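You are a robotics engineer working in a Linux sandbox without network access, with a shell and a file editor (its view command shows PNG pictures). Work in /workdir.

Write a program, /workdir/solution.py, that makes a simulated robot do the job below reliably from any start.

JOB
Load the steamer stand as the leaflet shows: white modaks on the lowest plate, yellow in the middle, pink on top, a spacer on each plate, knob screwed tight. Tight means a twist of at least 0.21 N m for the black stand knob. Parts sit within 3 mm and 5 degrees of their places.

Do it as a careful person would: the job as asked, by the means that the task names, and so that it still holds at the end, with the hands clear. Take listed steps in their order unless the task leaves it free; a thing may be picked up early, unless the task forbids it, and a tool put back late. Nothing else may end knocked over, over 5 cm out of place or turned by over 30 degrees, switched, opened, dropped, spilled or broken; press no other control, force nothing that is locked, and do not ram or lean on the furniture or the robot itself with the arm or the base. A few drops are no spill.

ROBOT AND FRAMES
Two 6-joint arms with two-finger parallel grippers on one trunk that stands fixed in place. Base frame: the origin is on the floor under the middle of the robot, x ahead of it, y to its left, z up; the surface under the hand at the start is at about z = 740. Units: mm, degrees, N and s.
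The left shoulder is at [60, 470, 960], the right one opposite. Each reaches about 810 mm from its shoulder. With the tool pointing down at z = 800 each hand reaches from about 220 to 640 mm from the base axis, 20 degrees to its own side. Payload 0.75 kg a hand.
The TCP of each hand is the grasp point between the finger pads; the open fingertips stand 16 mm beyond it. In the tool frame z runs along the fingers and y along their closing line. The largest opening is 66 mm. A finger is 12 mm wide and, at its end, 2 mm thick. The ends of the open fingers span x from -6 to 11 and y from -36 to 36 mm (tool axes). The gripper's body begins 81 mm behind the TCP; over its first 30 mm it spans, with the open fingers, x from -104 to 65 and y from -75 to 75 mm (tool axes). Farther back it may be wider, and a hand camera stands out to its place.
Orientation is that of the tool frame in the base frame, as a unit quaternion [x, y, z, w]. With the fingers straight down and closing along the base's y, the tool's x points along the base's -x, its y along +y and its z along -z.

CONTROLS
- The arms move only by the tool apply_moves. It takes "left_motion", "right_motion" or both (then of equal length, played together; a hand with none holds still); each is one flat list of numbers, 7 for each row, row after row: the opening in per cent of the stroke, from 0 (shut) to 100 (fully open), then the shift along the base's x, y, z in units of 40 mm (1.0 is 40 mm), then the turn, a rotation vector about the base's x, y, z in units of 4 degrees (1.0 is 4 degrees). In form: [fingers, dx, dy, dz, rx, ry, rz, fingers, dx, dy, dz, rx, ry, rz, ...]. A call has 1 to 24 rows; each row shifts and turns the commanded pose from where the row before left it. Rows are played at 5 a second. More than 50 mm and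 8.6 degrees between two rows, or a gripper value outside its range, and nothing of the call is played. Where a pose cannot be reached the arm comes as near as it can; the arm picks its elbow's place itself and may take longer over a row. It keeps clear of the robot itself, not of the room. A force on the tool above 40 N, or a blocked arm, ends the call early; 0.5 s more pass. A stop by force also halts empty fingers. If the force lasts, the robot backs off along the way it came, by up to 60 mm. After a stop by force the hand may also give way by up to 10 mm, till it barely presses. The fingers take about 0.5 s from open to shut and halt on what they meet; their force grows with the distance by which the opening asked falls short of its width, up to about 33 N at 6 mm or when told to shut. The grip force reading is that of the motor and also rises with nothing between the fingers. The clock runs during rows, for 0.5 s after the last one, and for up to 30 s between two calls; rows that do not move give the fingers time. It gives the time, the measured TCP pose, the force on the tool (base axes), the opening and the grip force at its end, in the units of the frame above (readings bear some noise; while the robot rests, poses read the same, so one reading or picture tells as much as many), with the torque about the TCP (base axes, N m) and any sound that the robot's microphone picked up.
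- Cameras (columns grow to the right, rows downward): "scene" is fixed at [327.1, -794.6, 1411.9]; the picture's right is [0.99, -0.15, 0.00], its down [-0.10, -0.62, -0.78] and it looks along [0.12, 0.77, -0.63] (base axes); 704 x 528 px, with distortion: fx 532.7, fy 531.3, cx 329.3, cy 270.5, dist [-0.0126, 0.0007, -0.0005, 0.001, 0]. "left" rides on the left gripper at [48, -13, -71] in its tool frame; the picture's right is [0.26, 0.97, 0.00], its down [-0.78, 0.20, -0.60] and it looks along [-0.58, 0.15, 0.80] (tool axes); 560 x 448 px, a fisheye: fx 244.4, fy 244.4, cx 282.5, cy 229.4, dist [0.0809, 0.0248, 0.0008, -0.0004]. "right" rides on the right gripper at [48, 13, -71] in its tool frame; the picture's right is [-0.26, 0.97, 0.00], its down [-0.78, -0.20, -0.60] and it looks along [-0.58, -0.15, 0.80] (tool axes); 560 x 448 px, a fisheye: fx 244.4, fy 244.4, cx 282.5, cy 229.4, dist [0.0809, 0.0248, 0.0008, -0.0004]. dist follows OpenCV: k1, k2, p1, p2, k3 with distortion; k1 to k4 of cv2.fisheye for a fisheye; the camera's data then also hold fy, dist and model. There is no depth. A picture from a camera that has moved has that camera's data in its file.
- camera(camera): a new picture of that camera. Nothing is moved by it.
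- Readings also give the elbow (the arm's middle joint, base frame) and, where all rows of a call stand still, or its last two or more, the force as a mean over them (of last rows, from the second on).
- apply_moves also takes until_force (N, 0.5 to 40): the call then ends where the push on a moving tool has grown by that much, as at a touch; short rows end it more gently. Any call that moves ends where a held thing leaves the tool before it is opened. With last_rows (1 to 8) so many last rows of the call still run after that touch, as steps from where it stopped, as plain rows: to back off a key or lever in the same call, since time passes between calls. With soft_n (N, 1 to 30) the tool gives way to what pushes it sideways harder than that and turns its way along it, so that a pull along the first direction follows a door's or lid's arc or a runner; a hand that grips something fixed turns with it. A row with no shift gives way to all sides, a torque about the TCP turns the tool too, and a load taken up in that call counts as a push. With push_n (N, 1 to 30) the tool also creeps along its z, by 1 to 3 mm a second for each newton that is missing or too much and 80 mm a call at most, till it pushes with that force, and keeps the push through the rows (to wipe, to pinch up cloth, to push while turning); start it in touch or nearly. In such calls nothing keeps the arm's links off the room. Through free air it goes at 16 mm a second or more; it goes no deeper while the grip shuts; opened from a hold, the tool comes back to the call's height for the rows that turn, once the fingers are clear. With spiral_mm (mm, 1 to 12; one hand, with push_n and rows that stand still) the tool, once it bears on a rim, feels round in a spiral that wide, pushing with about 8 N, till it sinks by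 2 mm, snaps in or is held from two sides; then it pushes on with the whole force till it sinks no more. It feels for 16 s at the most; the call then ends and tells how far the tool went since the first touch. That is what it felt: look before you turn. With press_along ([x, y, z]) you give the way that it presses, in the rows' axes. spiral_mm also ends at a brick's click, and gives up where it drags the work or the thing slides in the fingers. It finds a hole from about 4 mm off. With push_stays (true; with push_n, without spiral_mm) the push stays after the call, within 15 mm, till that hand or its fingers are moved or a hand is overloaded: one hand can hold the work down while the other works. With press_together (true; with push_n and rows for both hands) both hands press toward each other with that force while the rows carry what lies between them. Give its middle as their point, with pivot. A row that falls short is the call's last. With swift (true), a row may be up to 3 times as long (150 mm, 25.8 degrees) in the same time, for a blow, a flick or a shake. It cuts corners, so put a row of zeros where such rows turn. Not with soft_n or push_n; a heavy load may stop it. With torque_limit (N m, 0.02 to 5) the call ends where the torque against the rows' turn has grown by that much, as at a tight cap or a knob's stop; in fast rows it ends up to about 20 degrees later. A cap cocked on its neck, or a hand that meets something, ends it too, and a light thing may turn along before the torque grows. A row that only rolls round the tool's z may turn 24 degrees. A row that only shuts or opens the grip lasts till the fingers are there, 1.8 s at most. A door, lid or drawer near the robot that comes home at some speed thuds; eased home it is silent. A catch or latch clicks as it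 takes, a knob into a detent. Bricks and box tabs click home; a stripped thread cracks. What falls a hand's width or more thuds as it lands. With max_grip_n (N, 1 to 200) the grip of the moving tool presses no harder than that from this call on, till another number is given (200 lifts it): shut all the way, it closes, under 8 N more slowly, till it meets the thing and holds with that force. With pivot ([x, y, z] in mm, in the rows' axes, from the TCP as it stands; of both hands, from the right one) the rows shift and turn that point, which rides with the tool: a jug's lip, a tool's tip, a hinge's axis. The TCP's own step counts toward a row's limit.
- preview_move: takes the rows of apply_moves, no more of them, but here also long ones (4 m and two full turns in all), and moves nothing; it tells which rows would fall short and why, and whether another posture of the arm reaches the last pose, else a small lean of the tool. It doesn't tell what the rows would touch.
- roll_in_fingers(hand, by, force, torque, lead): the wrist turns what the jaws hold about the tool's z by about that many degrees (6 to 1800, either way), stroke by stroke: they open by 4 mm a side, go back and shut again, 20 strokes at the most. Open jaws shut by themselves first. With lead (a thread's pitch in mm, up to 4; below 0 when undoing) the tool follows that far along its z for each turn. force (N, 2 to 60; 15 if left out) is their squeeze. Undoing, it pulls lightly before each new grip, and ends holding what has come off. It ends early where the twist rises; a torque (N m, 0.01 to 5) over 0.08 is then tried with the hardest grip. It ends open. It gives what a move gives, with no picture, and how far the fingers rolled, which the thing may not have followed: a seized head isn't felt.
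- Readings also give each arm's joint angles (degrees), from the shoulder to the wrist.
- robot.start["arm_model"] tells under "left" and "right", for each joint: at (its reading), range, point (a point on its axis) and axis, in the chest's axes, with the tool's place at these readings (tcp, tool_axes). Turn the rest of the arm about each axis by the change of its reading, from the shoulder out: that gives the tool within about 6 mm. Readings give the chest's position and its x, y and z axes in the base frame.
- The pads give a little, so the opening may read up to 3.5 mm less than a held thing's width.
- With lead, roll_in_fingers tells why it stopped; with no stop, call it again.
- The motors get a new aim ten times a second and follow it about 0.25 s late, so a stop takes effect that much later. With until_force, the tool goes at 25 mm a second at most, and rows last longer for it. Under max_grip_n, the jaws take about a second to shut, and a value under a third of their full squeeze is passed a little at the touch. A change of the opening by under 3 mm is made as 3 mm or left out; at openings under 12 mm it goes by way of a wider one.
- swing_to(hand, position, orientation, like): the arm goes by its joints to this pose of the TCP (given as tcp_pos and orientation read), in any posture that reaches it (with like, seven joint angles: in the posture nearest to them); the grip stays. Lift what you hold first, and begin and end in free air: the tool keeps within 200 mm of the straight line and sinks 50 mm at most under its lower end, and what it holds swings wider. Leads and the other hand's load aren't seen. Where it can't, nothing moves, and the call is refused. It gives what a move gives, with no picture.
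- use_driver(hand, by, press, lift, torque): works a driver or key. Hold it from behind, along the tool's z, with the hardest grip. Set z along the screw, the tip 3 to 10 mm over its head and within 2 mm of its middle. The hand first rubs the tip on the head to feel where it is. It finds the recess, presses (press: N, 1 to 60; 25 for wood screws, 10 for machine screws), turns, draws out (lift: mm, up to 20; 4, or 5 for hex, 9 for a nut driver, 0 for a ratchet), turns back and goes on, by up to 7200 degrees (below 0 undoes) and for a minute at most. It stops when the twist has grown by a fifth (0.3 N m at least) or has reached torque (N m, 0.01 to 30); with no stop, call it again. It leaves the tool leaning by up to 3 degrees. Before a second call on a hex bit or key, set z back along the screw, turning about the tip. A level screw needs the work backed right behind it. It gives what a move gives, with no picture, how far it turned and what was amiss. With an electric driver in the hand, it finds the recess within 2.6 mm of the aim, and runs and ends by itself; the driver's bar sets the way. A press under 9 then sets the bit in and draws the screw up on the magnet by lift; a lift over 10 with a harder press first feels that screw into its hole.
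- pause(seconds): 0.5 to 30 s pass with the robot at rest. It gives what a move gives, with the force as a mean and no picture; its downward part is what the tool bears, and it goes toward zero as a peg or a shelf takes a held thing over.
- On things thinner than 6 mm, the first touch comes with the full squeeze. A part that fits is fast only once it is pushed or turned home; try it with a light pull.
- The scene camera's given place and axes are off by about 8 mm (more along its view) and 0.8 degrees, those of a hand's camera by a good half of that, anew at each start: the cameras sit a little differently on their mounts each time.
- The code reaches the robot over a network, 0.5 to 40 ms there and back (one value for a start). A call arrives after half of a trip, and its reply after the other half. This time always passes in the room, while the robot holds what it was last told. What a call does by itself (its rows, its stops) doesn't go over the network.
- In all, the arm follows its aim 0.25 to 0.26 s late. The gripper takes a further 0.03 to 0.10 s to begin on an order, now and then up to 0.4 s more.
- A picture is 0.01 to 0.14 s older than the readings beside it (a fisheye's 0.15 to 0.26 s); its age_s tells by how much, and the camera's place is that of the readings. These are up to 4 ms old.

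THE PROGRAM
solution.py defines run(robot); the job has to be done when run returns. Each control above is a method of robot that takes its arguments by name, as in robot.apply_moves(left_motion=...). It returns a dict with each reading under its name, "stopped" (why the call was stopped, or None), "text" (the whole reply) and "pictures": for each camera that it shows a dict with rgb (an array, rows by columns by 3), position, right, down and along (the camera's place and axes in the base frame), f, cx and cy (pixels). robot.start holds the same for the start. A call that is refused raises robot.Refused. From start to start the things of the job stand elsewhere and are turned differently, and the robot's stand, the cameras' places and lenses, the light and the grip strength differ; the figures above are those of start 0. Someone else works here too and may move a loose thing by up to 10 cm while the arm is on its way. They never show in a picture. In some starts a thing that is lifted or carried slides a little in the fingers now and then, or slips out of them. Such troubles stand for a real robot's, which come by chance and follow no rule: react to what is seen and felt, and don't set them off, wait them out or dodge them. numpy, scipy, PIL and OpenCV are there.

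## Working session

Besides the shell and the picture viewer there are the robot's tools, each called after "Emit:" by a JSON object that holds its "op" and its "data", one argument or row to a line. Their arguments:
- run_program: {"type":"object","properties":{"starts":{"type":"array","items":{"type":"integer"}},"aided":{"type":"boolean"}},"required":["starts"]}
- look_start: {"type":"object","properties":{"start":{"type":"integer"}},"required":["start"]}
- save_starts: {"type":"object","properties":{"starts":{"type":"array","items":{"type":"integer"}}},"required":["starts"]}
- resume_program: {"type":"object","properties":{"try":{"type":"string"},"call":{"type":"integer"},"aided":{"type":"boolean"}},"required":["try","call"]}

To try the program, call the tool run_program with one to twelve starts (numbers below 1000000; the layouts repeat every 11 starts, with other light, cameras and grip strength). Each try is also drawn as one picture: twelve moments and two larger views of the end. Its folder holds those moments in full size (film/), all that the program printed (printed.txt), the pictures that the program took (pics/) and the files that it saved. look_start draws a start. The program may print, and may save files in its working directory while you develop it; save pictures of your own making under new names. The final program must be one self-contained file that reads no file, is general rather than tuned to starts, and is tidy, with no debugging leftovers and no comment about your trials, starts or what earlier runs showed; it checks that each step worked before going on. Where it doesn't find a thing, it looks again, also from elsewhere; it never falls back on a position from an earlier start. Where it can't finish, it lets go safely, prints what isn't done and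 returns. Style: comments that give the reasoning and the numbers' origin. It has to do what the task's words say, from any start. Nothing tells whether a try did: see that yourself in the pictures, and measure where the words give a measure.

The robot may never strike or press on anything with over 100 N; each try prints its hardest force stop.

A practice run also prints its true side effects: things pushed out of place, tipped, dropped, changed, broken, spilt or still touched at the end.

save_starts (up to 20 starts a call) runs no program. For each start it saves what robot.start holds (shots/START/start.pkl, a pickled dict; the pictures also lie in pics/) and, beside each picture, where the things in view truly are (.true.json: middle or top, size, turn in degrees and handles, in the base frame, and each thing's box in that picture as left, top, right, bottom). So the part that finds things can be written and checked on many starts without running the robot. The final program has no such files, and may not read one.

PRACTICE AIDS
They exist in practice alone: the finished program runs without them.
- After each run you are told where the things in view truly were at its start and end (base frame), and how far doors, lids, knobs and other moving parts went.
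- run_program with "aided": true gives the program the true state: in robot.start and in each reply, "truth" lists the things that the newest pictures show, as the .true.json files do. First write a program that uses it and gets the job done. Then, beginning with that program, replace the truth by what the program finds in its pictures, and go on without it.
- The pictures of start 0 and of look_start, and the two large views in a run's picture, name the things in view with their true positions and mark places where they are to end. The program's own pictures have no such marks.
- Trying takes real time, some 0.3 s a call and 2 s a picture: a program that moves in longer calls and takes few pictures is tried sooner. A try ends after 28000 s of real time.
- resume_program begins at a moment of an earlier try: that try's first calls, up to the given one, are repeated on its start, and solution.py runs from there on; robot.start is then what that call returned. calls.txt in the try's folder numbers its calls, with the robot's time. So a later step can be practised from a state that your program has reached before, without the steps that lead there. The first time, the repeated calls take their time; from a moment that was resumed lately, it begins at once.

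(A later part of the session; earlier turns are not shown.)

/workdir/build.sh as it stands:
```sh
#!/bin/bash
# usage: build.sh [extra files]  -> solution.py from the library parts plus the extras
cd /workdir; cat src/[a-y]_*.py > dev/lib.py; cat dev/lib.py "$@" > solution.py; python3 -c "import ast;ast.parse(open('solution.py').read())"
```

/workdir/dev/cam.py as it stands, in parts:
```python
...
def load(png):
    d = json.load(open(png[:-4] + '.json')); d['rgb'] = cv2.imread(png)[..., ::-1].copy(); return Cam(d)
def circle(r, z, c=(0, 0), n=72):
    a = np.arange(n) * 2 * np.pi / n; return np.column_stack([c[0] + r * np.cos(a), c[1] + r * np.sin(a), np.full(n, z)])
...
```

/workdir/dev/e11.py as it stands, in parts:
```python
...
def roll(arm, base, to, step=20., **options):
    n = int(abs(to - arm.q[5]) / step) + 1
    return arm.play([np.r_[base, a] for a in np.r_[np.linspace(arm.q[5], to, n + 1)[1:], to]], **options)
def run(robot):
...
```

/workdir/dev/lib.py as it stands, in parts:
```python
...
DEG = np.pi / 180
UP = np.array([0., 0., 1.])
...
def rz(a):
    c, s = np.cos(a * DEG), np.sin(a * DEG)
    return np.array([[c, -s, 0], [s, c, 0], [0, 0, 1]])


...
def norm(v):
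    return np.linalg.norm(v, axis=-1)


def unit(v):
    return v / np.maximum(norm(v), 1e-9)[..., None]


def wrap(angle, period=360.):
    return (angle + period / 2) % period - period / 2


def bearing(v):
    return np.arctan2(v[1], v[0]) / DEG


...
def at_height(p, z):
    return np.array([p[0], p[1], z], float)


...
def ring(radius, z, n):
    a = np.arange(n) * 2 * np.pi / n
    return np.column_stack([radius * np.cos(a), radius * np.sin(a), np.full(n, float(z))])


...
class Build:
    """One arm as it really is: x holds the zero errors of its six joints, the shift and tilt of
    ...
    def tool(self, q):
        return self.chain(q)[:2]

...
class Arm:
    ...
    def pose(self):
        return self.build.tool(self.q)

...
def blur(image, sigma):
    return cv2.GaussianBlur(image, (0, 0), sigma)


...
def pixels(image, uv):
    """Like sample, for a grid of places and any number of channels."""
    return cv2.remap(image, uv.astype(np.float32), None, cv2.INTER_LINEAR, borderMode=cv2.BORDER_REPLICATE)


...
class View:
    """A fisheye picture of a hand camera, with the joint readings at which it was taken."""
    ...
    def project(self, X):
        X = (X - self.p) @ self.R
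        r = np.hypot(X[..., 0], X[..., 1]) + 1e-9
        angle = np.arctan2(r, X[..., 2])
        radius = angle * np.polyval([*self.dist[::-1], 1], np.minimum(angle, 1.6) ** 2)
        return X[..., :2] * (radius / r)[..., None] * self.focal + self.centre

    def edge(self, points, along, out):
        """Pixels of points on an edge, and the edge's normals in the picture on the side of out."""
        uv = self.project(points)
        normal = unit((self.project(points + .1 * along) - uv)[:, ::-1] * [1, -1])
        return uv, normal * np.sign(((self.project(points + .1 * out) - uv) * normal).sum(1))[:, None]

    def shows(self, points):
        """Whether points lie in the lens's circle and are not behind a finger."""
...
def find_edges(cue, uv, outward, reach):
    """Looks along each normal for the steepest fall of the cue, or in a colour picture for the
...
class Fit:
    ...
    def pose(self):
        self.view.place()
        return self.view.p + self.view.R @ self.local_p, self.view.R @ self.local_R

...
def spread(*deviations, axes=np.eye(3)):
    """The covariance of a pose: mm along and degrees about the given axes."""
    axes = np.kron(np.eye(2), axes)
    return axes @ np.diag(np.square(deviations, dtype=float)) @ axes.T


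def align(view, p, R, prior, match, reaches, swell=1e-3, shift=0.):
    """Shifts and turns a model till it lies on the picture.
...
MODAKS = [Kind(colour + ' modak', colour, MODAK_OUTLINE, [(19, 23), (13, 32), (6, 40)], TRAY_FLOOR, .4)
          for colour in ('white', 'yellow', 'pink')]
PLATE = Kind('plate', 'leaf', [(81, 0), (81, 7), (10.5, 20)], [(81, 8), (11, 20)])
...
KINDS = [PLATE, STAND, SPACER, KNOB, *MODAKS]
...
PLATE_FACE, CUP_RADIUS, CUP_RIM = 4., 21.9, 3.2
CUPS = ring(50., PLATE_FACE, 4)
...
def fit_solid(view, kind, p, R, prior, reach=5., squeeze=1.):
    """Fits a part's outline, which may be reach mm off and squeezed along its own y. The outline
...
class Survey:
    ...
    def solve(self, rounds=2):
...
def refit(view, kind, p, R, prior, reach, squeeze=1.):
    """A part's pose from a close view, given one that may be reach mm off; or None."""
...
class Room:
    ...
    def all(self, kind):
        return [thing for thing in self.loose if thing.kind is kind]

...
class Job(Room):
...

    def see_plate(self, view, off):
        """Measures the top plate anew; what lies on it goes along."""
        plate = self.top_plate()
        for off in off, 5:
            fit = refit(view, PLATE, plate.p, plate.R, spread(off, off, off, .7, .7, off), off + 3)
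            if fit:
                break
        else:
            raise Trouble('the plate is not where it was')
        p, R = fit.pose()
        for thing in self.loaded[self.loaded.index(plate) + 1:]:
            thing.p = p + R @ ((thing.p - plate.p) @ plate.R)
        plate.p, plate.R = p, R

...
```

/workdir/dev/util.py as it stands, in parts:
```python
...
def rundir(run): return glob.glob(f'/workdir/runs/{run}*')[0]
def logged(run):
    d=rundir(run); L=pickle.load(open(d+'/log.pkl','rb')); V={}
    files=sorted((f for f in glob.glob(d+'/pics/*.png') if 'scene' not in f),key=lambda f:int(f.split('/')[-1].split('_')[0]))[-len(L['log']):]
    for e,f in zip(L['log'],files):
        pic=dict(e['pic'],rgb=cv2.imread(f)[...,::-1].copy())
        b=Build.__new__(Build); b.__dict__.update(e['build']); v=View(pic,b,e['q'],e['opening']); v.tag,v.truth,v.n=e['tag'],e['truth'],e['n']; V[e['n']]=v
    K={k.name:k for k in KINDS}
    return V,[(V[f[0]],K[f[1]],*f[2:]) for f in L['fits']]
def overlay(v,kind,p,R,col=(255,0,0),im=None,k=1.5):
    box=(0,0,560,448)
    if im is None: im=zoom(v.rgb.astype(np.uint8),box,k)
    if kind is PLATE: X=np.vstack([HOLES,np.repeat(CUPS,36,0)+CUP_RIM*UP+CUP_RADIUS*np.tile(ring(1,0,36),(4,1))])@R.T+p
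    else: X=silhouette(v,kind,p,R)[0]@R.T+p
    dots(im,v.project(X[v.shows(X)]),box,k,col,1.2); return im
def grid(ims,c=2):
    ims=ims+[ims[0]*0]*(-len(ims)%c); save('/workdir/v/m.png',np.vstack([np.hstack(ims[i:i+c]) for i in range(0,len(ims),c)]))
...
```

```bash
cd /workdir && sed -i 's/np.linspace(arm.q\[5\], to, n + 1)\[1:\]/np.linspace(arm.q[5], to, n + 1)/' dev/e11.py && ./build.sh dev/z_dev.py runs/021_start0/state_100.py dev/e11.py
```

```text
(no output)
```

Emit:
{"op": "resume_program", "data": {
  "try": "021_start0",
  "call": 768
}}

```text
start 0: the program ran to its end; ended at 1698 s after 46 calls; force stops 0; side effects: mo knob is still touched; picture: runs/024_start0/film.png
truly, at the start (base frame, mm): steamer stand foot middle [551.0, -63.0, 840.0], turned -96.0 degrees; steamer plate middle [435.0, 147.0, 750.0], turned -78.0 degrees; brass spacer middle [369.0, 281.0, 756.0], turned -13.0 degrees; white modak middle [387.0, -437.0, 764.0], turned 1.0 degrees; white modak middle [345.0, -300.0, 764.0], turned -73.0 degrees; white modak middle [551.0, -236.0, 764.0], turned -100.0 degrees; white modak middle [573.0, -305.0, 764.0], turned -63.0 degrees; steamer plate middle [692.0, 129.0, 750.0], turned -85.0 degrees; brass spacer middle [506.0, 394.0, 756.0], turned 106.0 degrees; yellow modak middle [594.0, -374.0, 764.0], turned -26.0 degrees; yellow modak middle [504.0, -326.0, 764.0], turned -174.0 degrees; yellow modak middle [456.0, -416.0, 764.0], turned 112.0 degrees; yellow modak middle [483.0, -257.0, 764.0], turned 149.0 degrees; steamer plate middle [681.0, 376.0, 750.0], turned 145.0 degrees; brass spacer middle [302.0, 220.0, 756.0], turned 136.0 degrees; pink modak middle [414.0, -278.0, 764.0], turned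 38.0 degrees
truly, at the end (base frame, mm): steamer stand foot middle [315.0, -1.0, 840.0], turned -90.0 degrees; steamer plate middle [315.0, 0.0, 780.0], turned 144.0 degrees; white modak middle [265.0, -9.0, 794.0], turned -178.0 degrees; white modak middle [323.0, -51.0, 794.0], turned 150.0 degrees; steamer plate middle [315.0, 0.0, 884.0], turned -42.0 degrees; brass spacer middle [315.0, 0.0, 910.0], turned 63.0 degrees; yellow modak middle [321.0, -50.0, 846.0], turned -127.0 degrees; yellow modak middle [265.0, -8.0, 846.0], turned -93.0 degrees; steamer plate middle [315.0, -1.0, 832.0], turned -37.0 degrees; pink modak middle [366.0, 0.0, 898.0], turned 51.0 degrees; pink modak middle [266.0, -5.0, 898.0], turned 57.0 degrees; pink modak middle [313.0, 49.0, 898.0], turned -76.0 degrees; pink modak middle [318.0, -49.0, 898.0], turned 42.0 degrees; black stand knob middle [315.0, 0.0, 939.0], turned -166.0 degrees; steel tray with a banana leaf middle [469.0, -337.0, 744.0], turned -73.0 degrees
```

```bash
cd /workdir; cat runs/024_start0/trace.txt | cut -c1-170 | grep -v '\[\]$'
```

```text
[769 1596s]    sink 10.0 [ 0.  -0.2 -6.6] F [-3.2, 5.7, -3.0]
[769 1596s] sunk [306.8  -1.9 957.2] q [-64.2  37.5  53.1   1.7  85.6  -4.7] M [-0.27, 0.02, -0.01] F [-3.2, 5.7, -3.0] open 30.2 32.5
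[769 1596s] knob [306.8  -2.3 936.4]
[770 1599s] turned [308.   -3.5 956.8] q [-64.1  37.6  52.9   1.4  85.2 149.8] M [-0.19, 0.12, 0.1] F [1.2, -3.2, -2.3] open 29.9 33.2
[772 1604s]   back [308.2  -2.3 957.8] q [ -64.1   37.6   52.7    1.5   85.6 -149.4] M [0.07, 0.07, -0.12] F [2.3, -5.7, 1.4] open 41.8 0.0
[773 1604s]    run<<module> knob [307.4  -2.3 934.9] lean 0.2 d [ 0.6  0.  -1.4 -0.1  0.1 -0. ] seen 1.00 share 0.67 fill 1.00 
[775 1610s] turned [307.   -2.5 957.3] q [-64.1  37.6  52.9   1.4  85.6 150. ] M [-0.46, -0.08, 0.12] F [-4.9, 9.1, -1.9] open 31.0 33.1
[777 1616s]   back [306.9  -2.4 957.2] q [ -64.2   37.6   52.9    1.4   85.6 -149.6] M [0.11, -0.02, -0.09] F [3.6, -6.6, 0.9] open 41.8 0.0
[778 1616s]    run<<module> knob [307.3  -2.5 933.5] lean 0.1 d [-0.1 -0.2 -1.4 -0.  -0.1 -0. ] seen 1.00 share 0.61 fill 1.00 
[780 1622s] turned [306.9  -2.6 956.7] q [-64.2  37.6  53.    1.4  85.5 149.6] M [-0.14, 0.19, 0.11] F [3.5, -6.8, -0.3] open 30.2 33.4
[782 1628s]   back [307.6  -2.3 958.7] q [ -64.2   37.5   52.8    1.6   85.7 -149.6] M [0.0, 0.07, -0.08] F [3.8, -7.3, 1.0] open 42.5 0.0
[783 1628s]    run<<module> knob [307.2  -2.6 933.3] lean 0.1 d [-0.1 -0.2 -0.2 -0.  -0.  -0. ] seen 1.00 share 0.67 fill 1.00 
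[785 1635s] turned [306.2  -2.4 957.2] q [-64.2  37.5  53.1   1.3  85.5 149.5] M [-0.46, 0.01, 0.13] F [-3.9, 7.4, -0.7] open 30.2 32.3
[787 1640s]   back [307.1  -1.9 957.9] q [ -64.2   37.5   53.     1.6   85.6 -149.6] M [0.09, -0.03, -0.07] F [4.1, -7.5, 1.6] open 42.5 0.0
[788 1640s]    run<<module> knob [307.3  -2.7 932.5] lean 0.1 d [ 0.2 -0.  -0.7 -0.  -0.1 -0. ] seen 1.00 share 0.66 fill 1.00 
[790 1646s] turned [306.4  -2.2 957.1] q [-64.1  37.3  53.4   1.3  85.2 149.4] M [-0.16, 0.27, 0.12] F [4.0, -8.4, 1.6] open 31.0 32.8
[792 1652s]   back [307.2  -1.6 961.5] q [ -64.1   37.3   52.6    1.5   86.  -149.7] M [0.09, 0.04, -0.08] F [-0.4, 1.4, -0.1] open 41.8 0.1
[793 1652s]    run<<module> knob [307.3  -2.6 932.9] lean 0.1 d [-0.   0.   0.4 -0.   0.  -0. ] seen 1.00 share 0.80 fill 1.00 
[795 1658s] turned [307.2  -2.4 960.5] q [-64.1  37.2  53.    1.3  85.4 149.6] M [-0.34, 0.15, 0.1] F [-0.1, 0.8, -2.2] open 30.6 32.3
[797 1663s]   back [307.7  -1.8 960.5] q [ -64.1   37.2   53.     1.5   85.6 -149.9] M [0.05, 0.1, -0.11] F [0.6, 0.3, 0.7] open 41.8 0.0
[798 1663s]    run<<module> knob [307.5  -2.7 930.2] lean 0.1 d [ 0.2 -0.1 -2.7 -0.  -0.1  0. ] seen 1.00 share 0.72 fill 1.00 
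[800 1672s] turned [306.5  -2.  960.1] q [-64.2  37.2  53.    1.4  85.6 149.5] M [-0.35, 0.07, 0.12] F [-0.7, -0.6, -0.1] open 30.2 32.5
[802 1677s]   back [306.6  -0.7 957.8] q [ -64.2   37.2   53.5    1.6   85.5 -150. ] M [-0.08, -0.01, -0.06] F [-1.0, 3.0, -2.0] open 42.5 0.0
[803 1677s]    run<<module> knob [307.5  -2.8 928.9] lean 0.0 d [ 0.  -0.1 -1.3  0.  -0.   0. ] seen 1.00 share 0.55 fill 1.00 
[805 1684s] turned [307.9  -2.5 957.7] q [-64.   37.5  52.9   1.3  85.4 148.8] M [0.08, -0.12, 0.55] F [-2.7, 4.3, 0.2] open 30.2 32.8
[807 1689s]   back [307.6  -0.6 958.4] q [ -64.    37.5   52.9    1.4   86.  -149.7] M [-0.02, -0.13, -0.08] F [-5.0, 8.7, -4.1] open 42.5 0.1
[808 1689s]    run<<module> knob [306.6  -3.  933.4] lean 0.2 d [-1.  -0.2  4.5  0.1 -0.2  0. ] seen 1.00 share 0.41 fill 1.00 
[810 1694s]   !! apply_moves ['stopped in row 10 (left hand): the held thing left the tool; the commanded pose is now the measured one']
[810 1694s] turned [300.9  -0.2 962.1] q [-64.6  37.   53.1   1.3  86.8 -22.1] M [-0.08, -0.08, -0.06] F [1.7, -3.9, 4.4] open 0.0 25.7
[813 1698s]   back [305.1  -5.5 960.3] q [ -64.4   37.    53.4    1.3   84.5 -149.1] M [0.06, 0.03, -0.26] F [2.5, -4.0, -1.7] open 42.1 2.2
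[814 1698s]    run<<module> knob NO FIT [306.6  -3.  933.4] 
```

```bash
cd /workdir/dev && cat > t37.py <<'EOF'
from util import *
V,F=logged('021_start1'); C=[]
for v,kind,p,R,prior,reach,tag in F:
    if kind in MODAKS:
        ray=p+20*UP-v.p; C.append((v.n,kind.name,tag.split('<')[0],np.degrees(np.arccos(-ray[2]/norm(ray))),norm(ray),v,p,R))
def pick(name,tag,ang,dist): return min((c for c in C if name in c[1] and c[2]==tag),key=lambda c:abs(c[3]-ang)+abs(c[4]-dist)/3)
ims=[]
for a in [('yellow','sight',75,85),('yellow','check_hold',75,85),('pink','sight',50,85),('yellow','sight',25,130),('white','sight',35,85),('white','check_hold',35,85),('white','carry_modak',50,120),('white','inspect',10,280),('yellow','inspect',10,230)]:
    c=pick(*a); v,p=c[5:7]; print(c[:5]); uv=v.project(p+19*UP); h=int(27*244/c[4]); box=(int(uv[0])-h,int(uv[1])-h,int(uv[0])+h,int(uv[1])+h)
    im=v.rgb[max(box[1],0):box[3],max(box[0],0):box[2]]; ims.append(cv2.resize((im*255/np.percentile(im,99)).clip(0,255).astype(np.uint8),(400,400),interpolation=cv2.INTER_CUBIC))
grid(ims,3)
EOF
python3 t37.py
```

```text
(687, 'yellow modak', 'sight', np.float64(71.57906551659917), np.float64(94.64687901464228))
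(699, 'yellow modak', 'check_hold', np.float64(73.29911287145028), np.float64(93.98665867241235))
(1330, 'pink modak', 'sight', np.float64(49.938929512257126), np.float64(93.88383148249547))
(628, 'yellow modak', 'sight', np.float64(26.650295863275307), np.float64(134.7452665651545))
(431, 'white modak', 'sight', np.float64(30.190450290075628), np.float64(92.13792751577024))
(434, 'white modak', 'check_hold', np.float64(30.472306305244356), np.float64(91.63645802627018))
(221, 'white modak', 'carry_modak', np.float64(49.30227954585719), np.float64(117.20941059262762))
(393, 'white modak', 'inspect', np.float64(10.597116276969913), np.float64(273.48154467396336))
(1098, 'yellow modak', 'inspect', np.float64(12.354512831254347), np.float64(221.88142016957556))
```

View /workdir/v/m.png

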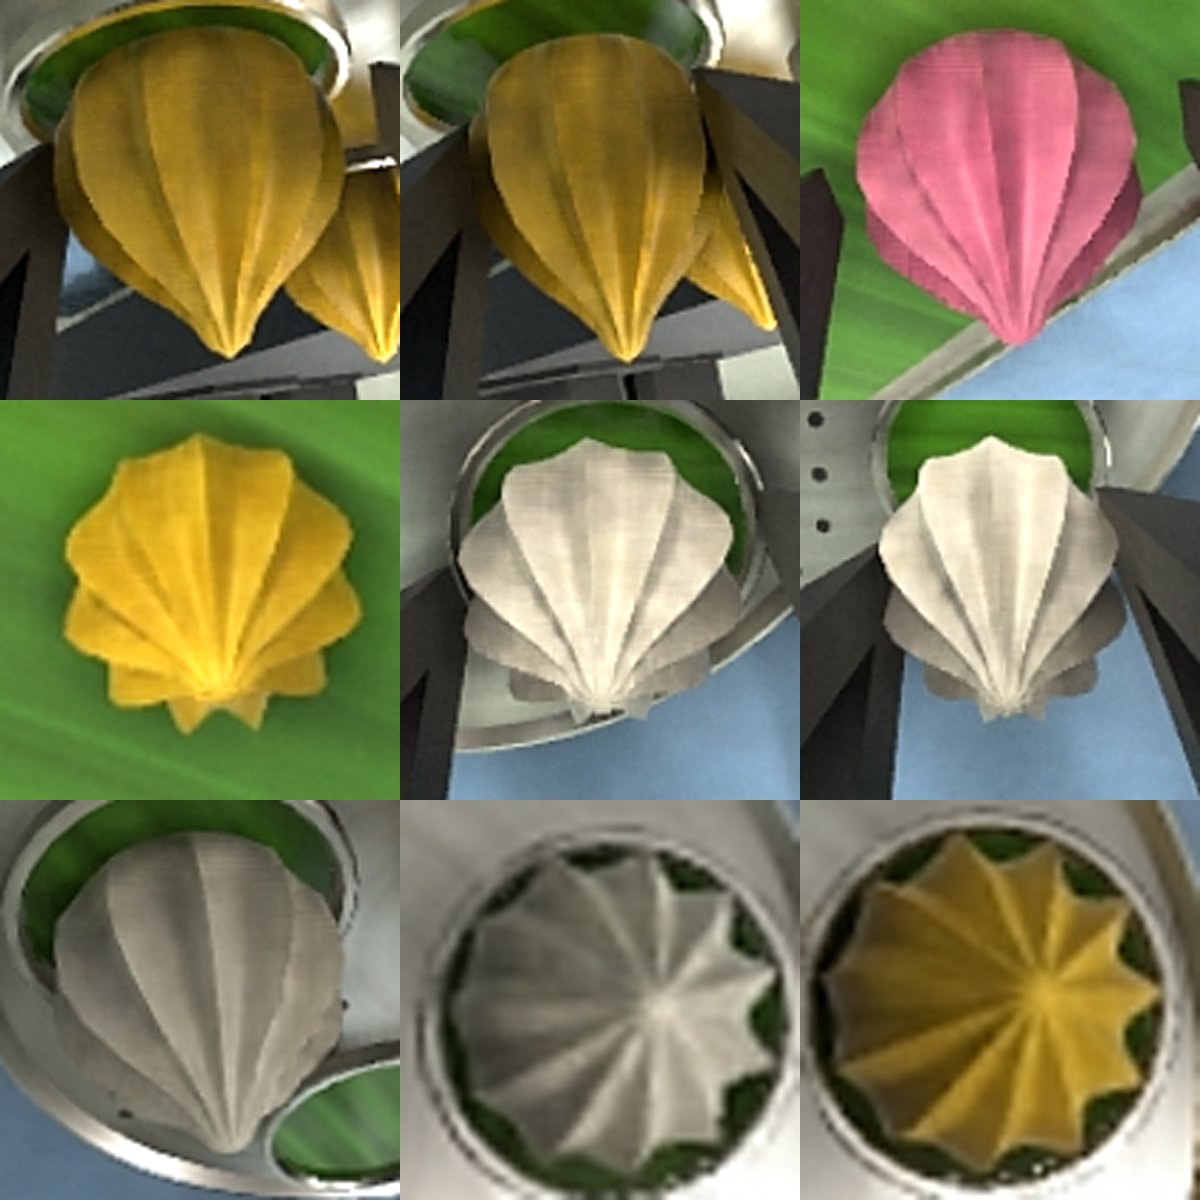

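```bash
cd /workdir/dev && cat > ridge.py <<'EOF'
from util import *
from scipy.interpolate import CubicSpline
Z=np.array([0,2,5,9,14,19,23.5,28,32,36,40.]); PROF=np.array([12.5,15,17,18.4,18.8,18.2,16.5,12.3,8.3,4.5,1.2])
class M: prof=PROF.copy(); twist=0.; levels=np.arange(3,39,2.); depth=.2
def radius(z): return np.interp(z,Z,M.prof)
def ridges():
    z=M.levels; cs=CubicSpline(Z,M.prof); f=lambda z: np.vstack([ring(float(cs(h)),h,11)@rz(M.twist*(h-14)).T for h in z])
    P=f(z); return P, unit(f(z+.1)-P)
def visible(P,eye):
    X=P[:,None]+unit(eye-P)[:,None]*np.arange(1.5,36,1.5)[:,None]
    r=np.interp(X[...,2],Z,M.prof,0,0)*(1-M.depth*np.abs(np.sin(5.5*np.arctan2(X[...,1],X[...,0]))))
    return (np.hypot(X[...,0],X[...,1])>r).all(1)
def fit_modak(view,kind,p,R,prior,reach=3.,S=np.eye(3),phases=np.arange(0,360/11-1,360/11/12)):
    P,T=ridges(); scale=view.focal[0]/norm(p+20*UP-view.p); logs=np.log(blur(view.rgb,.6)+10)
    t=np.linspace(-reach,reach,2*int(reach*min(scale,1.6)/.9)+1); shifts=np.array(list(itertools.product(t,t)))@np.linalg.eigh(prior[:3,:3])[1][:,1:].T
    def wires(p,R):
        A=S@R; ok=visible(P,np.linalg.solve(A,view.p-p))&view.shows(P@A.T+p)
        return (P[ok]@A.T@R,*view.edge(P[ok]@A.T+p,T[ok]@A.T,np.cross(UP,P[ok])@A.T+1e-3),ok)
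    best=[]
    for ph in phases:
        Q=R@rz(ph); pts,uv,n,ok=wires(p,Q)
        if len(pts)<20: return None
        uv=view.project(pts@Q.T+p+shifts[:,None]); step=n*max(1,.5*scale)
        sc=np.sqrt(np.minimum(norm(pixels(logs,uv+step)-pixels(logs,uv-step)),.5)).mean(1)
        best.append((sc.max(),ph,shifts[sc.argmax()]))
    sc,ph,shift=max(best,key=lambda b:b[0]); last={}
    def match(p,R,reach):
        pts,uv,n,ok=wires(p,R); found,fall=find_edges(logs,uv,n,reach); g=fall>.04
        last.update(idx=np.flatnonzero(ok)[g],n=n[g],found=found[g],sigma=np.hypot(.25+.08*scale,.04/fall[g]),total=ok.sum())
        return pts[g],n[g],found[g],last['sigma']
    fit=align(view,p,R@rz(ph),prior,match,np.array([2.5,2,1.5,1.5]),shift=shift)
    if fit: fit.last,fit.score,fit.share=last,sc,fit.good.sum()/last['total']
    return fit
def plate_cases(run,every=1):
    V,F=logged(run); out=[]
    for v,kind,p,R,prior,reach,tag in [f for f in F if f[1] is PLATE and 'see_plate' in f[6]][::every]:
        f=refit(v,kind,p,R,prior,reach)
        if not f or f.holes<9: continue
        P,Q=f.pose(); k=MODAKS[int(round((P[2]-770)/52))]
        for c,cup in enumerate(CUPS):
            if norm(P+Q@cup-v.build.tool(v.q)[0])<45 and v.opening<40: continue
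            g=fit_solid(v,k,P+Q@cup,Q,spread(3,3,.2,.3,.3,.3),6)
            if g and g.seen>.9 and g.fill>.85 and norm(g.pose()[0]-P-Q@cup)<5: out.append((run,v,k,c,P,Q,g.pose()[0]))
    return out
def draw(v,f,S=np.eye(3)):
    p,R=f.pose(); P,T=ridges(); A=S@R; ok=visible(P,np.linalg.solve(A,v.p-p)); c=v.project(p+19*UP); h=int(27*244/norm(p+19*UP-v.p)); x0,y0=int(c[0])-h,int(c[1])-h
    big=np.pad(v.rgb,((100,100),(100,100),(0,0))); im=big[y0+100:y0+100+2*h,x0+100:x0+100+2*h]; im=cv2.resize((im*255/np.percentile(im,99)).clip(0,255).astype(np.uint8),(400,400),interpolation=cv2.INTER_CUBIC)
    for u in (v.project(P[ok]@A.T+p)-[x0,y0]+.5)*200/h-.5: cv2.circle(im,tuple(np.round(u*8).astype(int)),12,(0,0,255),-1,cv2.LINE_AA,3)
    return im
EOF
cat > t38.py <<'EOF'
from ridge import *
C=plate_cases('021_start0')+plate_cases('021_start7')+plate_cases('021_start1',2); print(len(C))
pickle.dump(C,open('mc.pkl','wb'))
EOF
cat > t39.py <<'EOF'
from ridge import *
C=pickle.load(open('mc.pkl','rb'))[::2]; t0=time.time()
poses=[None]*len(C)
for it in range(6):
    H=np.zeros((12,12)); g=np.zeros(12); shares=[]
    for i,(run,v,k,c,P,Q,p) in enumerate(C):
        prior=spread(3,3,.15,.2,.2,10,axes=Q)
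        f=fit_modak(v,k,p,Q,prior) if it in(0,3) else poses[i] and fit_modak(v,k,P+Q@np.r_[((poses[i][0]-P)@Q)[:2],PLATE_FACE],Q@rz(bearing((Q.T@poses[i][1])[:,0])),prior,.5,phases=[0])
        if not f: continue
        p,R=poses[i]=f.pose(); L=f.last; W,T=ridges(); W=W[L['idx']]; arms=W@R.T; uv=v.project(p+arms)
        slope=np.column_stack([((v.project(p+arms+.01*e)-uv)*L['n']).sum(1)/.01 for e in np.eye(3)])
        B=CubicSpline(Z,np.eye(11))(W[:,2]); rad=unit(W*[1,1,0])@R.T; spin=(slope*np.cross(R[:,2],arms)).sum(1)*DEG
        Js=np.column_stack([B*(slope*rad).sum(1)[:,None],spin*(W[:,2]-14)]); Jp=np.column_stack([slope,spin])
        r=((L['found']-uv)*L['n']).sum(1); w=1/L['sigma']**2/(1+(r/1.5/L['sigma'])**2)
        Hp=Jp.T@(Jp*w[:,None])+np.diag([0,0,1/.15**2,0]); X=Js.T@(Jp*w[:,None]); gp=Jp.T@(w*r)+np.r_[0,0,(PLATE_FACE-((p-P)@Q)[2])/.15**2,0]
        H+=Js.T@(Js*w[:,None])-X@np.linalg.solve(Hp,X.T); g+=Js.T@(w*r)-X@np.linalg.solve(Hp,gp); shares.append(f.share)
    d=np.linalg.solve(H+np.eye(12)*20,g); M.prof+=1.3*d[:11]; M.twist+=d[11]
    print(it,M.prof,'twist %.3f'%M.twist,'share',np.percentile(shares,[5,25,50,75]),'%.0fs'%(time.time()-t0))
pickle.dump((M.prof,M.twist),open('prof.pkl','wb'))
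idx=np.random.RandomState(0).choice(len(C),9,replace=False); ims=[]
for i in idx:
    run,v,k,c,P,Q,p=C[i]; f=fit_modak(v,k,p,Q,spread(3,3,.15,.2,.2,10,axes=Q)); ims.append(draw(v,f))
grid(ims,3)
EOF
python3 t38.py && python3 t39.py
```

```text
Still running in the background as job /tmp/bash_jobs.1000/a69b12716a8c (pid 5265).
```

View /workdir/v/m.png

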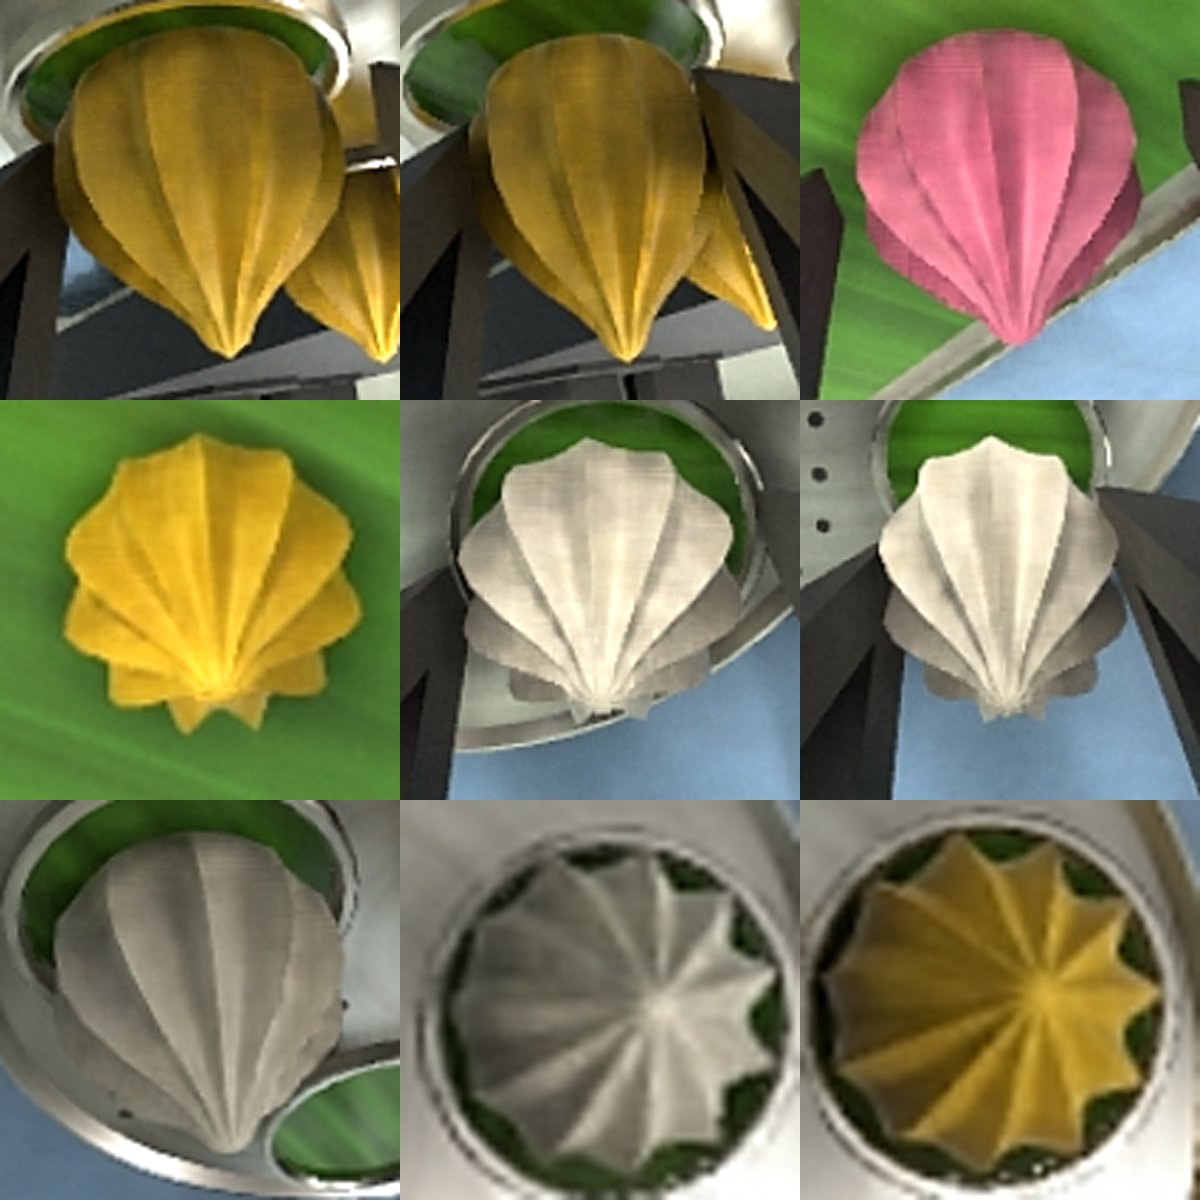

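```bash
cat /tmp/bash_jobs.1000/a69b12716a8c/stdout /tmp/bash_jobs.1000/a69b12716a8c/stderr; free -m; ps aux --sort=-%mem | head -4 | cut -c1-150; ls -la /workdir/dev/mc.pkl
```

```text
               total        used        free      shared  buff/cache   available
Mem:            3984        3900          84          13          36          84
Swap:              0           0           0
USER       PID %CPU %MEM    VSZ   RSS TTY      STAT START   TIME COMMAND
root         1  0.2  0.3  65984 13592 ?        S<Ll 05:17   0:45 /process_api --firecracker-init --addr 0.0.0.0:2024 --max-ws-buffer-size 32768 --bloc
```

```bash
kill -9 -- -$(cat /tmp/bash_jobs.1000/a69b12716a8c/pid); cd /workdir/dev && python3 - <<'EOF'
s=open('util.py').read()
old=s[s.index("def logged(run):"):s.index("def overlay(")]
new='''@functools.lru_cache(None)
def runlog(run):
    d=rundir(run); L=pickle.load(open(d+'/log.pkl','rb'))
    files=sorted((f for f in glob.glob(d+'/pics/*.png') if 'scene' not in f),key=lambda f:int(f.split('/')[-1].split('_')[0]))[-len(L['log']):]
    K={k.name:k for k in KINDS}
    return {e['n']:(e,f) for e,f in zip(L['log'],files)},[(f[0],K[f[1]],*f[2:]) for f in L['fits']]
@functools.lru_cache(6)
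def getview(run,n):
    e,f=runlog(run)[0][n]; pic=dict(e['pic'],rgb=cv2.imread(f)[...,::-1].copy())
    b=Build.__new__(Build); b.__dict__.update(e['build']); v=View(pic,b,e['q'],e['opening']); v.tag,v.truth,v.n=e['tag'],e['truth'],e['n']; return v
'''
open('util.py','w').write(s.replace(old,new))
s=open('ridge.py').read()
s=s.replace("V,F=logged(run); out=[]","F=runlog(run)[1]; out=[]").replace("    for v,kind,p,R,prior,reach,tag in [f for f in F if f[1] is PLATE and 'see_plate' in f[6]][::every]:\n        f=refit","    for n,kind,p,R,prior,reach,tag in [f for f in F if f[1] is PLATE and 'see_plate' in f[6]][::every]:\n        v=getview(run,n); f=refit").replace("out.append((run,v,k,c,P,Q,g.pose()[0]))","out.append((run,n,MODAKS.index(k),c,P,Q,g.pose()[0]))")
open('ridge.py','w').write(s)
s=open('t39.py').read()
s=s.replace("in enumerate(C):\n","in enumerate(C):\n        v=getview(run,v); k=MODAKS[k]\n").replace("=C[i]; f=fit","=C[i]; v=getview(run,v); k=MODAKS[k]; f=fit")
open('t39.py','w').write(s)
EOF
timeout 500 sh -c 'python3 t38.py && python3 t39.py'
```

```text
400
0 [12.5  15.11 17.14 18.67 19.05 18.47 16.76 12.67  8.33  4.6   1.52] twist 0.001 share [0.33 0.39 0.45 0.5 ] 9s
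1 [12.5  15.31 17.34 18.9  19.26 18.66 16.97 12.97  8.47  4.65  1.91] twist -0.000 share [0.32 0.41 0.47 0.52] 14s
2 [12.49 15.44 17.59 19.09 19.43 18.87 17.2  13.4   8.81  4.82  2.09] twist -0.000 share [0.32 0.41 0.48 0.54] 19s
3 [12.64 15.44 17.83 19.34 19.62 19.12 17.41 13.75  9.1   5.01  2.33] twist -0.002 share [0.37 0.46 0.52 0.58] 27s
4 [12.78 15.69 18.16 19.52 19.73 19.26 17.46 13.78  9.09  4.96  2.52] twist -0.002 share [0.37 0.48 0.53 0.59] 32s
5 [12.91 15.95 18.45 19.64 19.83 19.33 17.43 13.66  8.94  4.83  2.65] twist -0.003 share [0.36 0.47 0.53 0.6 ] 37s
```

View /workdir/v/m.png

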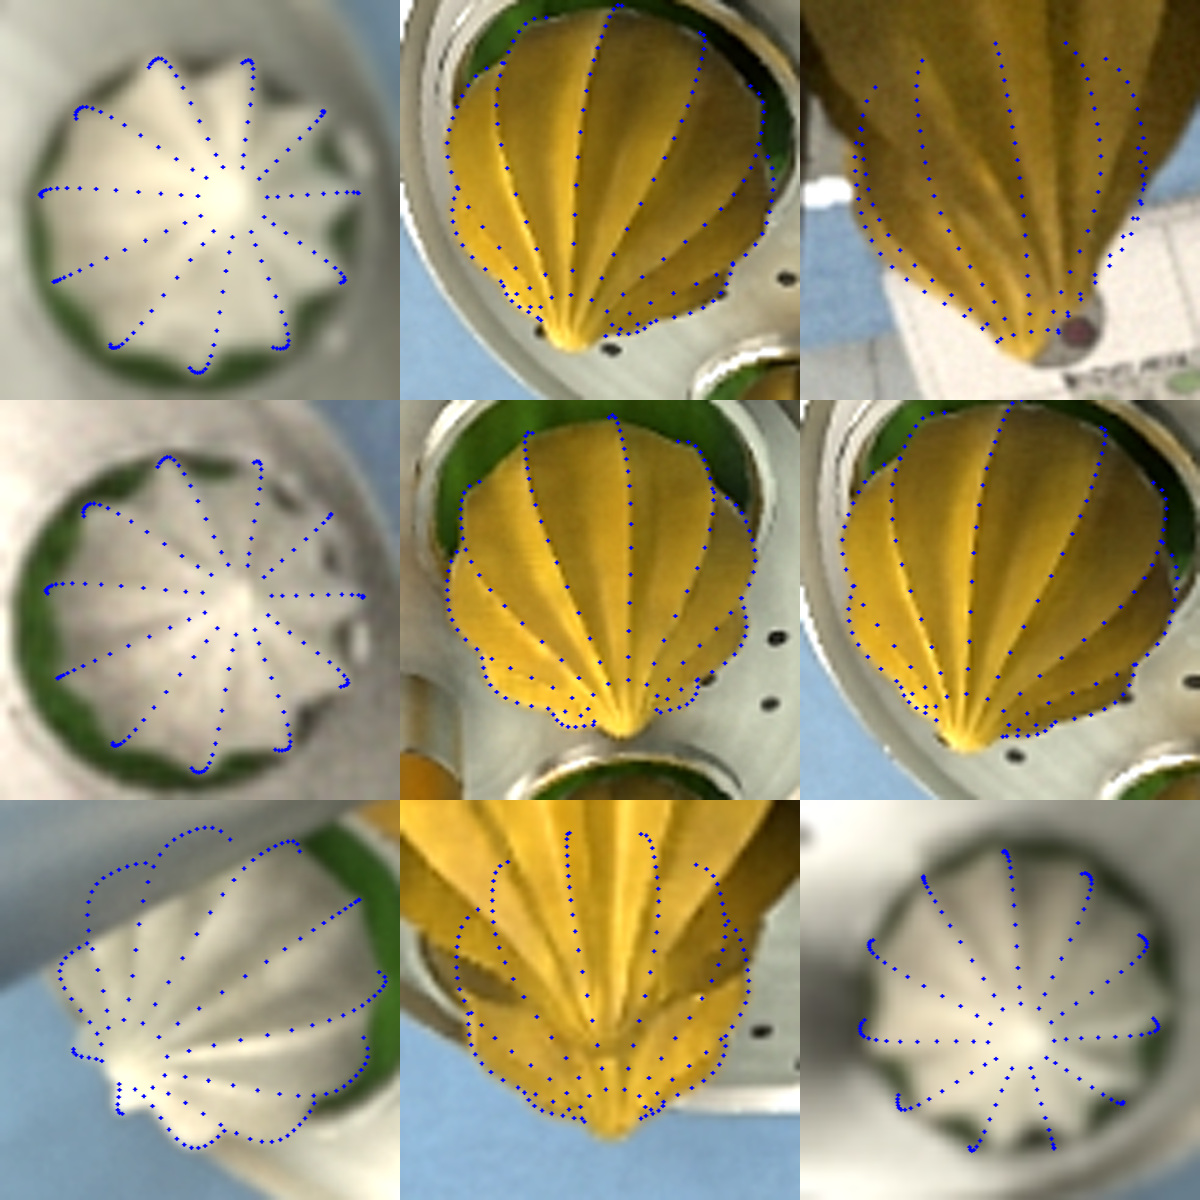

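```bash
cd /workdir/dev && python3 - <<'EOF'
s=open('t39.py').read()
s=s.replace("C=pickle.load(open('mc.pkl','rb'))[::2]; t0=time.time()","""C=pickle.load(open('mc.pkl','rb')); t0=time.time(); M.prof=pickle.load(open('prof.pkl','rb'))[0]
def hidden(c):
    v=getview(*c[:2]); p,R=v.build.tool(v.q); a,b=p+R@[2.5,0,8]-v.p,c[6]+20*UP-v.p
    return v.opening<40 and unit(a)@unit(b)>np.cos(27*DEG)
C=[c for c in C if not hidden(c)]; pickle.dump(C,open('mc2.pkl','wb')); print(len(C)); C=C[::2]""")
s=s.replace("range(6)","range(21)").replace("it in(0,3)","it%5==0").replace("    print(it,","    if it%4==0: print(it,").replace("1.3*d[:11]","1.8*d[:11]").replace("M.twist+=d[11]","")
s=s[:s.index("idx=np.random")]
open('t39.py','w').write(s)
EOF
cat > t40.py <<'EOF'
from ridge import *
import ridge
C=pickle.load(open('mc2.pkl','rb')); M.prof=pickle.load(open('prof.pkl','rb'))[0]; G={}; t0=time.time()
for run,n,k,c,P,Q,p in C:
    v=getview(run,n); f=fit_modak(v,MODAKS[k],P+Q@np.r_[((p-P)@Q)[:2],4],Q,spread(3,3,.15,.2,.2,10,axes=Q))
    if not f: continue
    pp,RR=f.pose(); ray=p+20*UP-v.p; ph=wrap(bearing((Q.T@RR)[:,0]),360/11)
    takes=[x[0] for x in runlog(run)[1] if x[1] is MODAKS[k] and x[6].startswith('check_hold<take') and norm(x[2][:2]-p[:2])<20 and x[0]<n]
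    G.setdefault((run,k,c,len(takes)),[]).append((n,np.degrees(np.arccos(-ray[2]/norm(ray))),norm(ray),((pp-P)@Q-CUPS[c])[:2],((p-P)@Q-CUPS[c])[:2],unit(at_height(ray@Q,0))[:2],ph,f.share,f.score))
print('%.2fs each'%((time.time()-t0)/len(C)))
rows=[]
for key,L in G.items():
    if len(L)<4: continue
    m=np.median([x[3] for x in L],0)
    for n,a,d,e,old,r,ph,sh,sc in L: rows.append((key[1],a,d,(e-m)@r,(e-m)@[-r[1],r[0]],(old-m)@r,(old-m)@[-r[1],r[0]],sh,sc,n))
rows=np.array(rows)
for k in range(3):
  for lo,hi in (0,18),(18,35),(35,50),(50,90):
    x=rows[(rows[:,0]==k)&(rows[:,1]>=lo)&(rows[:,1]<hi)]
    if len(x): print(k,lo,hi,len(x),'along med %.2f'%np.median(x[:,3]),'err 50/90/max',np.percentile(norm(x[:,3:5]),[50,90,100]),'old',np.percentile(norm(x[:,5:7]),[50,90,100]))
print(rows[norm(rows[:,3:5])>1.2][:14]); print(np.percentile(rows[:,7:9],[2,10,50],axis=0).T)
EOF
timeout 560 sh -c 'python3 t39.py && python3 t40.py'
```

```text
384
0 [13.12 16.63 18.95 19.86 20.   19.33 17.19 13.21  8.46  4.46  2.63] twist 0.000 share [0.37 0.46 0.54 0.62] 11s
4 [13.33 18.24 19.94 20.31 20.25 18.98 16.19 11.56  6.78  3.5   2.58] twist 0.000 share [0.36 0.45 0.52 0.62] 29s
8 [13.5  18.65 20.18 20.47 20.29 18.81 15.79 10.98  6.3   3.29  1.55] twist 0.000 share [0.37 0.45 0.53 0.62] 51s
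12 [13.91 19.04 20.34 20.63 20.32 18.67 15.45 10.5   5.96  3.06  0.38] twist 0.000 share [0.36 0.45 0.53 0.6 ] 73s
16 [14.46 19.23 20.4  20.69 20.32 18.57 15.25 10.23  5.77  2.91 -0.38] twist 0.000 share [0.36 0.44 0.51 0.6 ] 96s
20 [15.04 19.42 20.49 20.76 20.31 18.44 15.03  9.97  5.58  2.81 -1.07] twist 0.000 share [0.36 0.43 0.51 0.59] 118s
0.04s each
0 0 18 119 along med -0.21 err 50/90/max [0.59 2.21 4.43] old [1.94 3.04 3.76]
0 18 35 52 along med 1.27 err 50/90/max [1.35 2.4  2.89] old [1.89 2.72 3.11]
0 35 50 9 along med 1.69 err 50/90/max [1.95 2.46 2.56] old [1.81 2.4  2.57]
1 0 18 80 along med -0.04 err 50/90/max [0.4  2.12 3.14] old [1.42 2.62 3.78]
1 18 35 14 along med 1.25 err 50/90/max [1.3  1.62 1.82] old [2.21 2.62 2.71]
1 35 50 22 along med 1.48 err 50/90/max [1.53 3.23 5.15] old [2.86 3.16 4.22]
1 50 90 10 along med 3.44 err 50/90/max [3.53 3.86 3.88] old [2.94 3.56 3.68]
2 0 18 12 along med 0.05 err 50/90/max [0.66 1.48 1.64] old [1.12 1.88 2.18]
2 18 35 1 along med 0.99 err 50/90/max [1.02 1.02 1.02] old [2.14 2.14 2.14]
2 35 50 1 along med 1.95 err 50/90/max [2.13 2.13 2.13] old [2.11 2.11 2.11]
[[  0.    41.78 121.17   1.53   0.16  -1.64   0.78   0.42   0.38 171.  ]
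 [  0.    10.2  269.55  -1.92  -1.89  -2.36  -0.34   0.43   0.44 226.  ]
 [  0.    42.13 122.51   1.69   0.14  -2.33   0.36   0.53   0.39 245.  ]
 [  0.    11.2  269.14  -0.79  -1.73  -2.47   0.2    0.3    0.42 258.  ]
 [  0.    10.46 270.21   0.15  -1.24  -2.15  -0.09   0.35   0.43 285.  ]
 [  0.    10.64 268.78  -1.78  -2.02  -2.33  -0.26   0.36   0.45 289.  ]
 [  0.    42.86 127.04   1.37   0.25  -1.9    0.7    0.41   0.4  214.  ]
 [  0.    13.01 139.25   1.53  -0.88  -0.77  -2.23   0.51   0.48 198.  ]
 [  0.    10.23 270.71   0.91  -1.94  -0.5   -2.95   0.41   0.46 230.  ]
 [  0.    19.31 140.78   1.8   -0.34  -0.19  -0.87   0.55   0.51 221.  ]
 [  0.    10.64 270.91  -1.13  -1.43  -0.41  -2.71   0.36   0.49 230.  ]
 [  0.    31.64 152.6    1.79   0.69  -1.58   2.21   0.4    0.38 273.  ]
 [  0.    31.93 152.05   1.91   0.6   -1.37   2.63   0.5    0.38 280.  ]
 [  0.    10.62 268.94  -1.94  -0.13  -1.15   3.14   0.36   0.45 289.  ]]
[[0.34 0.36 0.49]
 [0.39 0.45 0.5 ]]
```

```bash
cd /workdir/dev && cat > t41.py <<'EOF'
from ridge import *
C=pickle.load(open('mc2.pkl','rb')); M.prof=np.array([12.6,15.4,17.8,19.2,19.5,19.0,17.2,13.3,8.8,4.7,1.5]); G={}
for run,n,k,c,P,Q,p in C:
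    v=getview(run,n); ray=p+20*UP-v.p
    if norm(ray)>185: continue
    takes=[x[0] for x in runlog(run)[1] if x[1] is MODAKS[k] and x[6].startswith('check_hold<take') and norm(x[2][:2]-p[:2])<20 and x[0]<n]
    G.setdefault((run,k,c,len(takes)),[]).append((run,n,k,c,P,Q,p,np.degrees(np.arccos(-ray[2]/norm(ray))),unit(at_height(ray@Q,0))[:2]))
G={k:L for k,L in G.items() if len(L)>2}; print(len(G),sum(map(len,G.values())))
for it in range(10):
    H=np.zeros((11,11)); g=np.zeros(11); rows=[]
    for key,L in G.items():
        fits=[]
        for run,n,k,c,P,Q,p,a,rr in L:
            v=getview(run,n); f=fit_modak(v,MODAKS[k],P+Q@np.r_[((p-P)@Q)[:2],4],Q,spread(3,3,.15,.2,.2,10,axes=Q))
            if f: fits.append((v,f,P,Q,a,rr,((f.pose()[0]-P)@Q)))
        med=np.median([x[-1] for x in fits],0); Hg=np.zeros((13,13)); gg=np.zeros(13)
        for v,f,P,Q,a,rr,loc in fits:
            e=(loc-med)[:2]; rows.append((key[1],a,e@rr,norm(e),f.share,v.n))
            if norm(e)>2: continue
            p,R=f.pose(); D=f.last; W=ridges()[0][D['idx']]; arms=W@R.T; uv=v.project(p+arms)
            slope=np.column_stack([((v.project(p+arms+.01*e)-uv)*D['n']).sum(1)/.01 for e in Q.T])
            B=CubicSpline(Z,np.eye(11))(W[:,2]); rad=unit(W*[1,1,0])@R.T@Q; spin=(slope*(np.cross(R[:,2],arms)@Q)).sum(1)*DEG
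            J=np.column_stack([B*(slope*rad).sum(1)[:,None],np.zeros((len(B),2)),slope,spin]); r=((D['found']-uv)*D['n']).sum(1); w=.3/D['sigma']**2/(1+(r/1.5/D['sigma'])**2)
            Hv=J.T@(J*w[:,None]); gv=J.T@(w*r); A=np.zeros((3,17)); A[:,13:16]=np.eye(3); A[:2,11:13]=-np.eye(2); A/=.25; b=(np.r_[med[:2],4]-loc)/.25
            Hv+=A.T@A; gv+=A.T@b; K=Hv[:13,13:]@np.linalg.inv(Hv[13:,13:]); Hg+=Hv[:13,:13]-K@Hv[13:,:13]; gg+=gv[:13]-K@gv[13:]
        K=Hg[:11,11:]@np.linalg.inv(Hg[11:,11:]+1e-6*np.eye(2)); H+=Hg[:11,:11]-K@Hg[11:,:11]; g+=gg[:11]-K@gg[11:]
    rows=np.array(rows); print(it,M.prof,'along',[round(np.median(rows[(rows[:,1]>=lo)&(rows[:,1]<hi),2]),2) for lo,hi in ((0,25),(25,40),(40,50),(50,90))],'err',np.percentile(rows[:,3],[50,90,98]),'share %.2f'%np.median(rows[:,4]))
    d=np.linalg.solve(H+np.diag([1e3,*[5]*9,1e3]),g); M.prof+=1.4*d
pickle.dump((M.prof,0),open('prof.pkl','wb')); print(rows[rows[:,3]>1])
EOF
timeout 560 python3 t41.py; python3 -c "
import json;print([t for t in json.load(open('/workdir/shots/0/pics/000_scene.true.json')) if 'modak' in t['name']][0])" 2>&1 | tail -1
```

```text
26 127
0 [12.6 15.4 17.8 19.2 19.5 19.  17.2 13.3  8.8  4.7  1.5] along [np.float64(-0.01), np.float64(-0.02), np.float64(-0.05), np.float64(-0.18)] err [0.16 1.33 2.26] share 0.53
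1 [12.6  16.94 19.14 19.9  19.91 19.21 16.82 12.65  7.97  4.04  1.5 ] along [np.float64(-0.08), np.float64(0.0), np.float64(0.01), np.float64(-0.1)] err [0.09 0.43 1.19] share 0.58
2 [12.6  17.23 19.36 19.99 20.08 19.22 16.75 12.57  7.78  4.07  1.5 ] along [np.float64(-0.06), np.float64(0.02), np.float64(0.02), np.float64(-0.05)] err [0.12 0.38 1.27] share 0.60
3 [12.6  17.24 19.41 20.01 20.14 19.22 16.72 12.56  7.75  4.11  1.51] along [np.float64(-0.1), np.float64(0.03), np.float64(0.02), np.float64(-0.06)] err [0.12 0.52 1.33] share 0.60
4 [12.6  17.27 19.43 20.02 20.18 19.21 16.71 12.54  7.72  4.12  1.51] along [np.float64(-0.09), np.float64(0.01), np.float64(0.02), np.float64(-0.1)] err [0.14 0.56 1.21] share 0.60
5 [12.6  17.31 19.46 20.03 20.19 19.21 16.69 12.53  7.7   4.14  1.52] along [np.float64(-0.1), np.float64(0.02), np.float64(0.03), np.float64(-0.07)] err [0.13 0.51 1.26] share 0.59
6 [12.6  17.27 19.46 20.03 20.2  19.21 16.68 12.53  7.7   4.14  1.52] along [np.float64(-0.09), np.float64(0.02), np.float64(0.02), np.float64(-0.06)] err [0.13 0.46 1.15] share 0.59
7 [12.6  17.29 19.46 20.03 20.2  19.22 16.68 12.54  7.7   4.14  1.53] along [np.float64(-0.11), np.float64(0.02), np.float64(0.02), np.float64(-0.1)] err [0.14 0.55 1.25] share 0.60
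8 [12.6  17.33 19.47 20.03 20.2  19.21 16.68 12.52  7.69  4.13  1.53] along [np.float64(-0.11), np.float64(0.01), np.float64(0.02), np.float64(-0.11)] err [0.13 0.56 1.3 ] share 0.60
9 [12.6  17.29 19.45 20.02 20.19 19.22 16.7  12.54  7.72  4.14  1.54] along [np.float64(-0.11), np.float64(0.02), np.float64(0.02), np.float64(-0.07)] err [0.14 0.49 1.21] share 0.59
[[  1.    57.93  -1.15   1.18   0.37 540.  ]
 [  2.    14.43  -1.03   1.19   0.55 703.  ]
 [  2.    16.96  -1.01   1.17   0.36 729.  ]
 [  2.    16.84   0.99   1.27   0.4  735.  ]
 [  2.    16.72  -1.24   1.24   0.34 738.  ]
 [  1.    49.26   1.63   1.75   0.62 591.  ]]
TypeError: string indices must be integers, not 'str'
```

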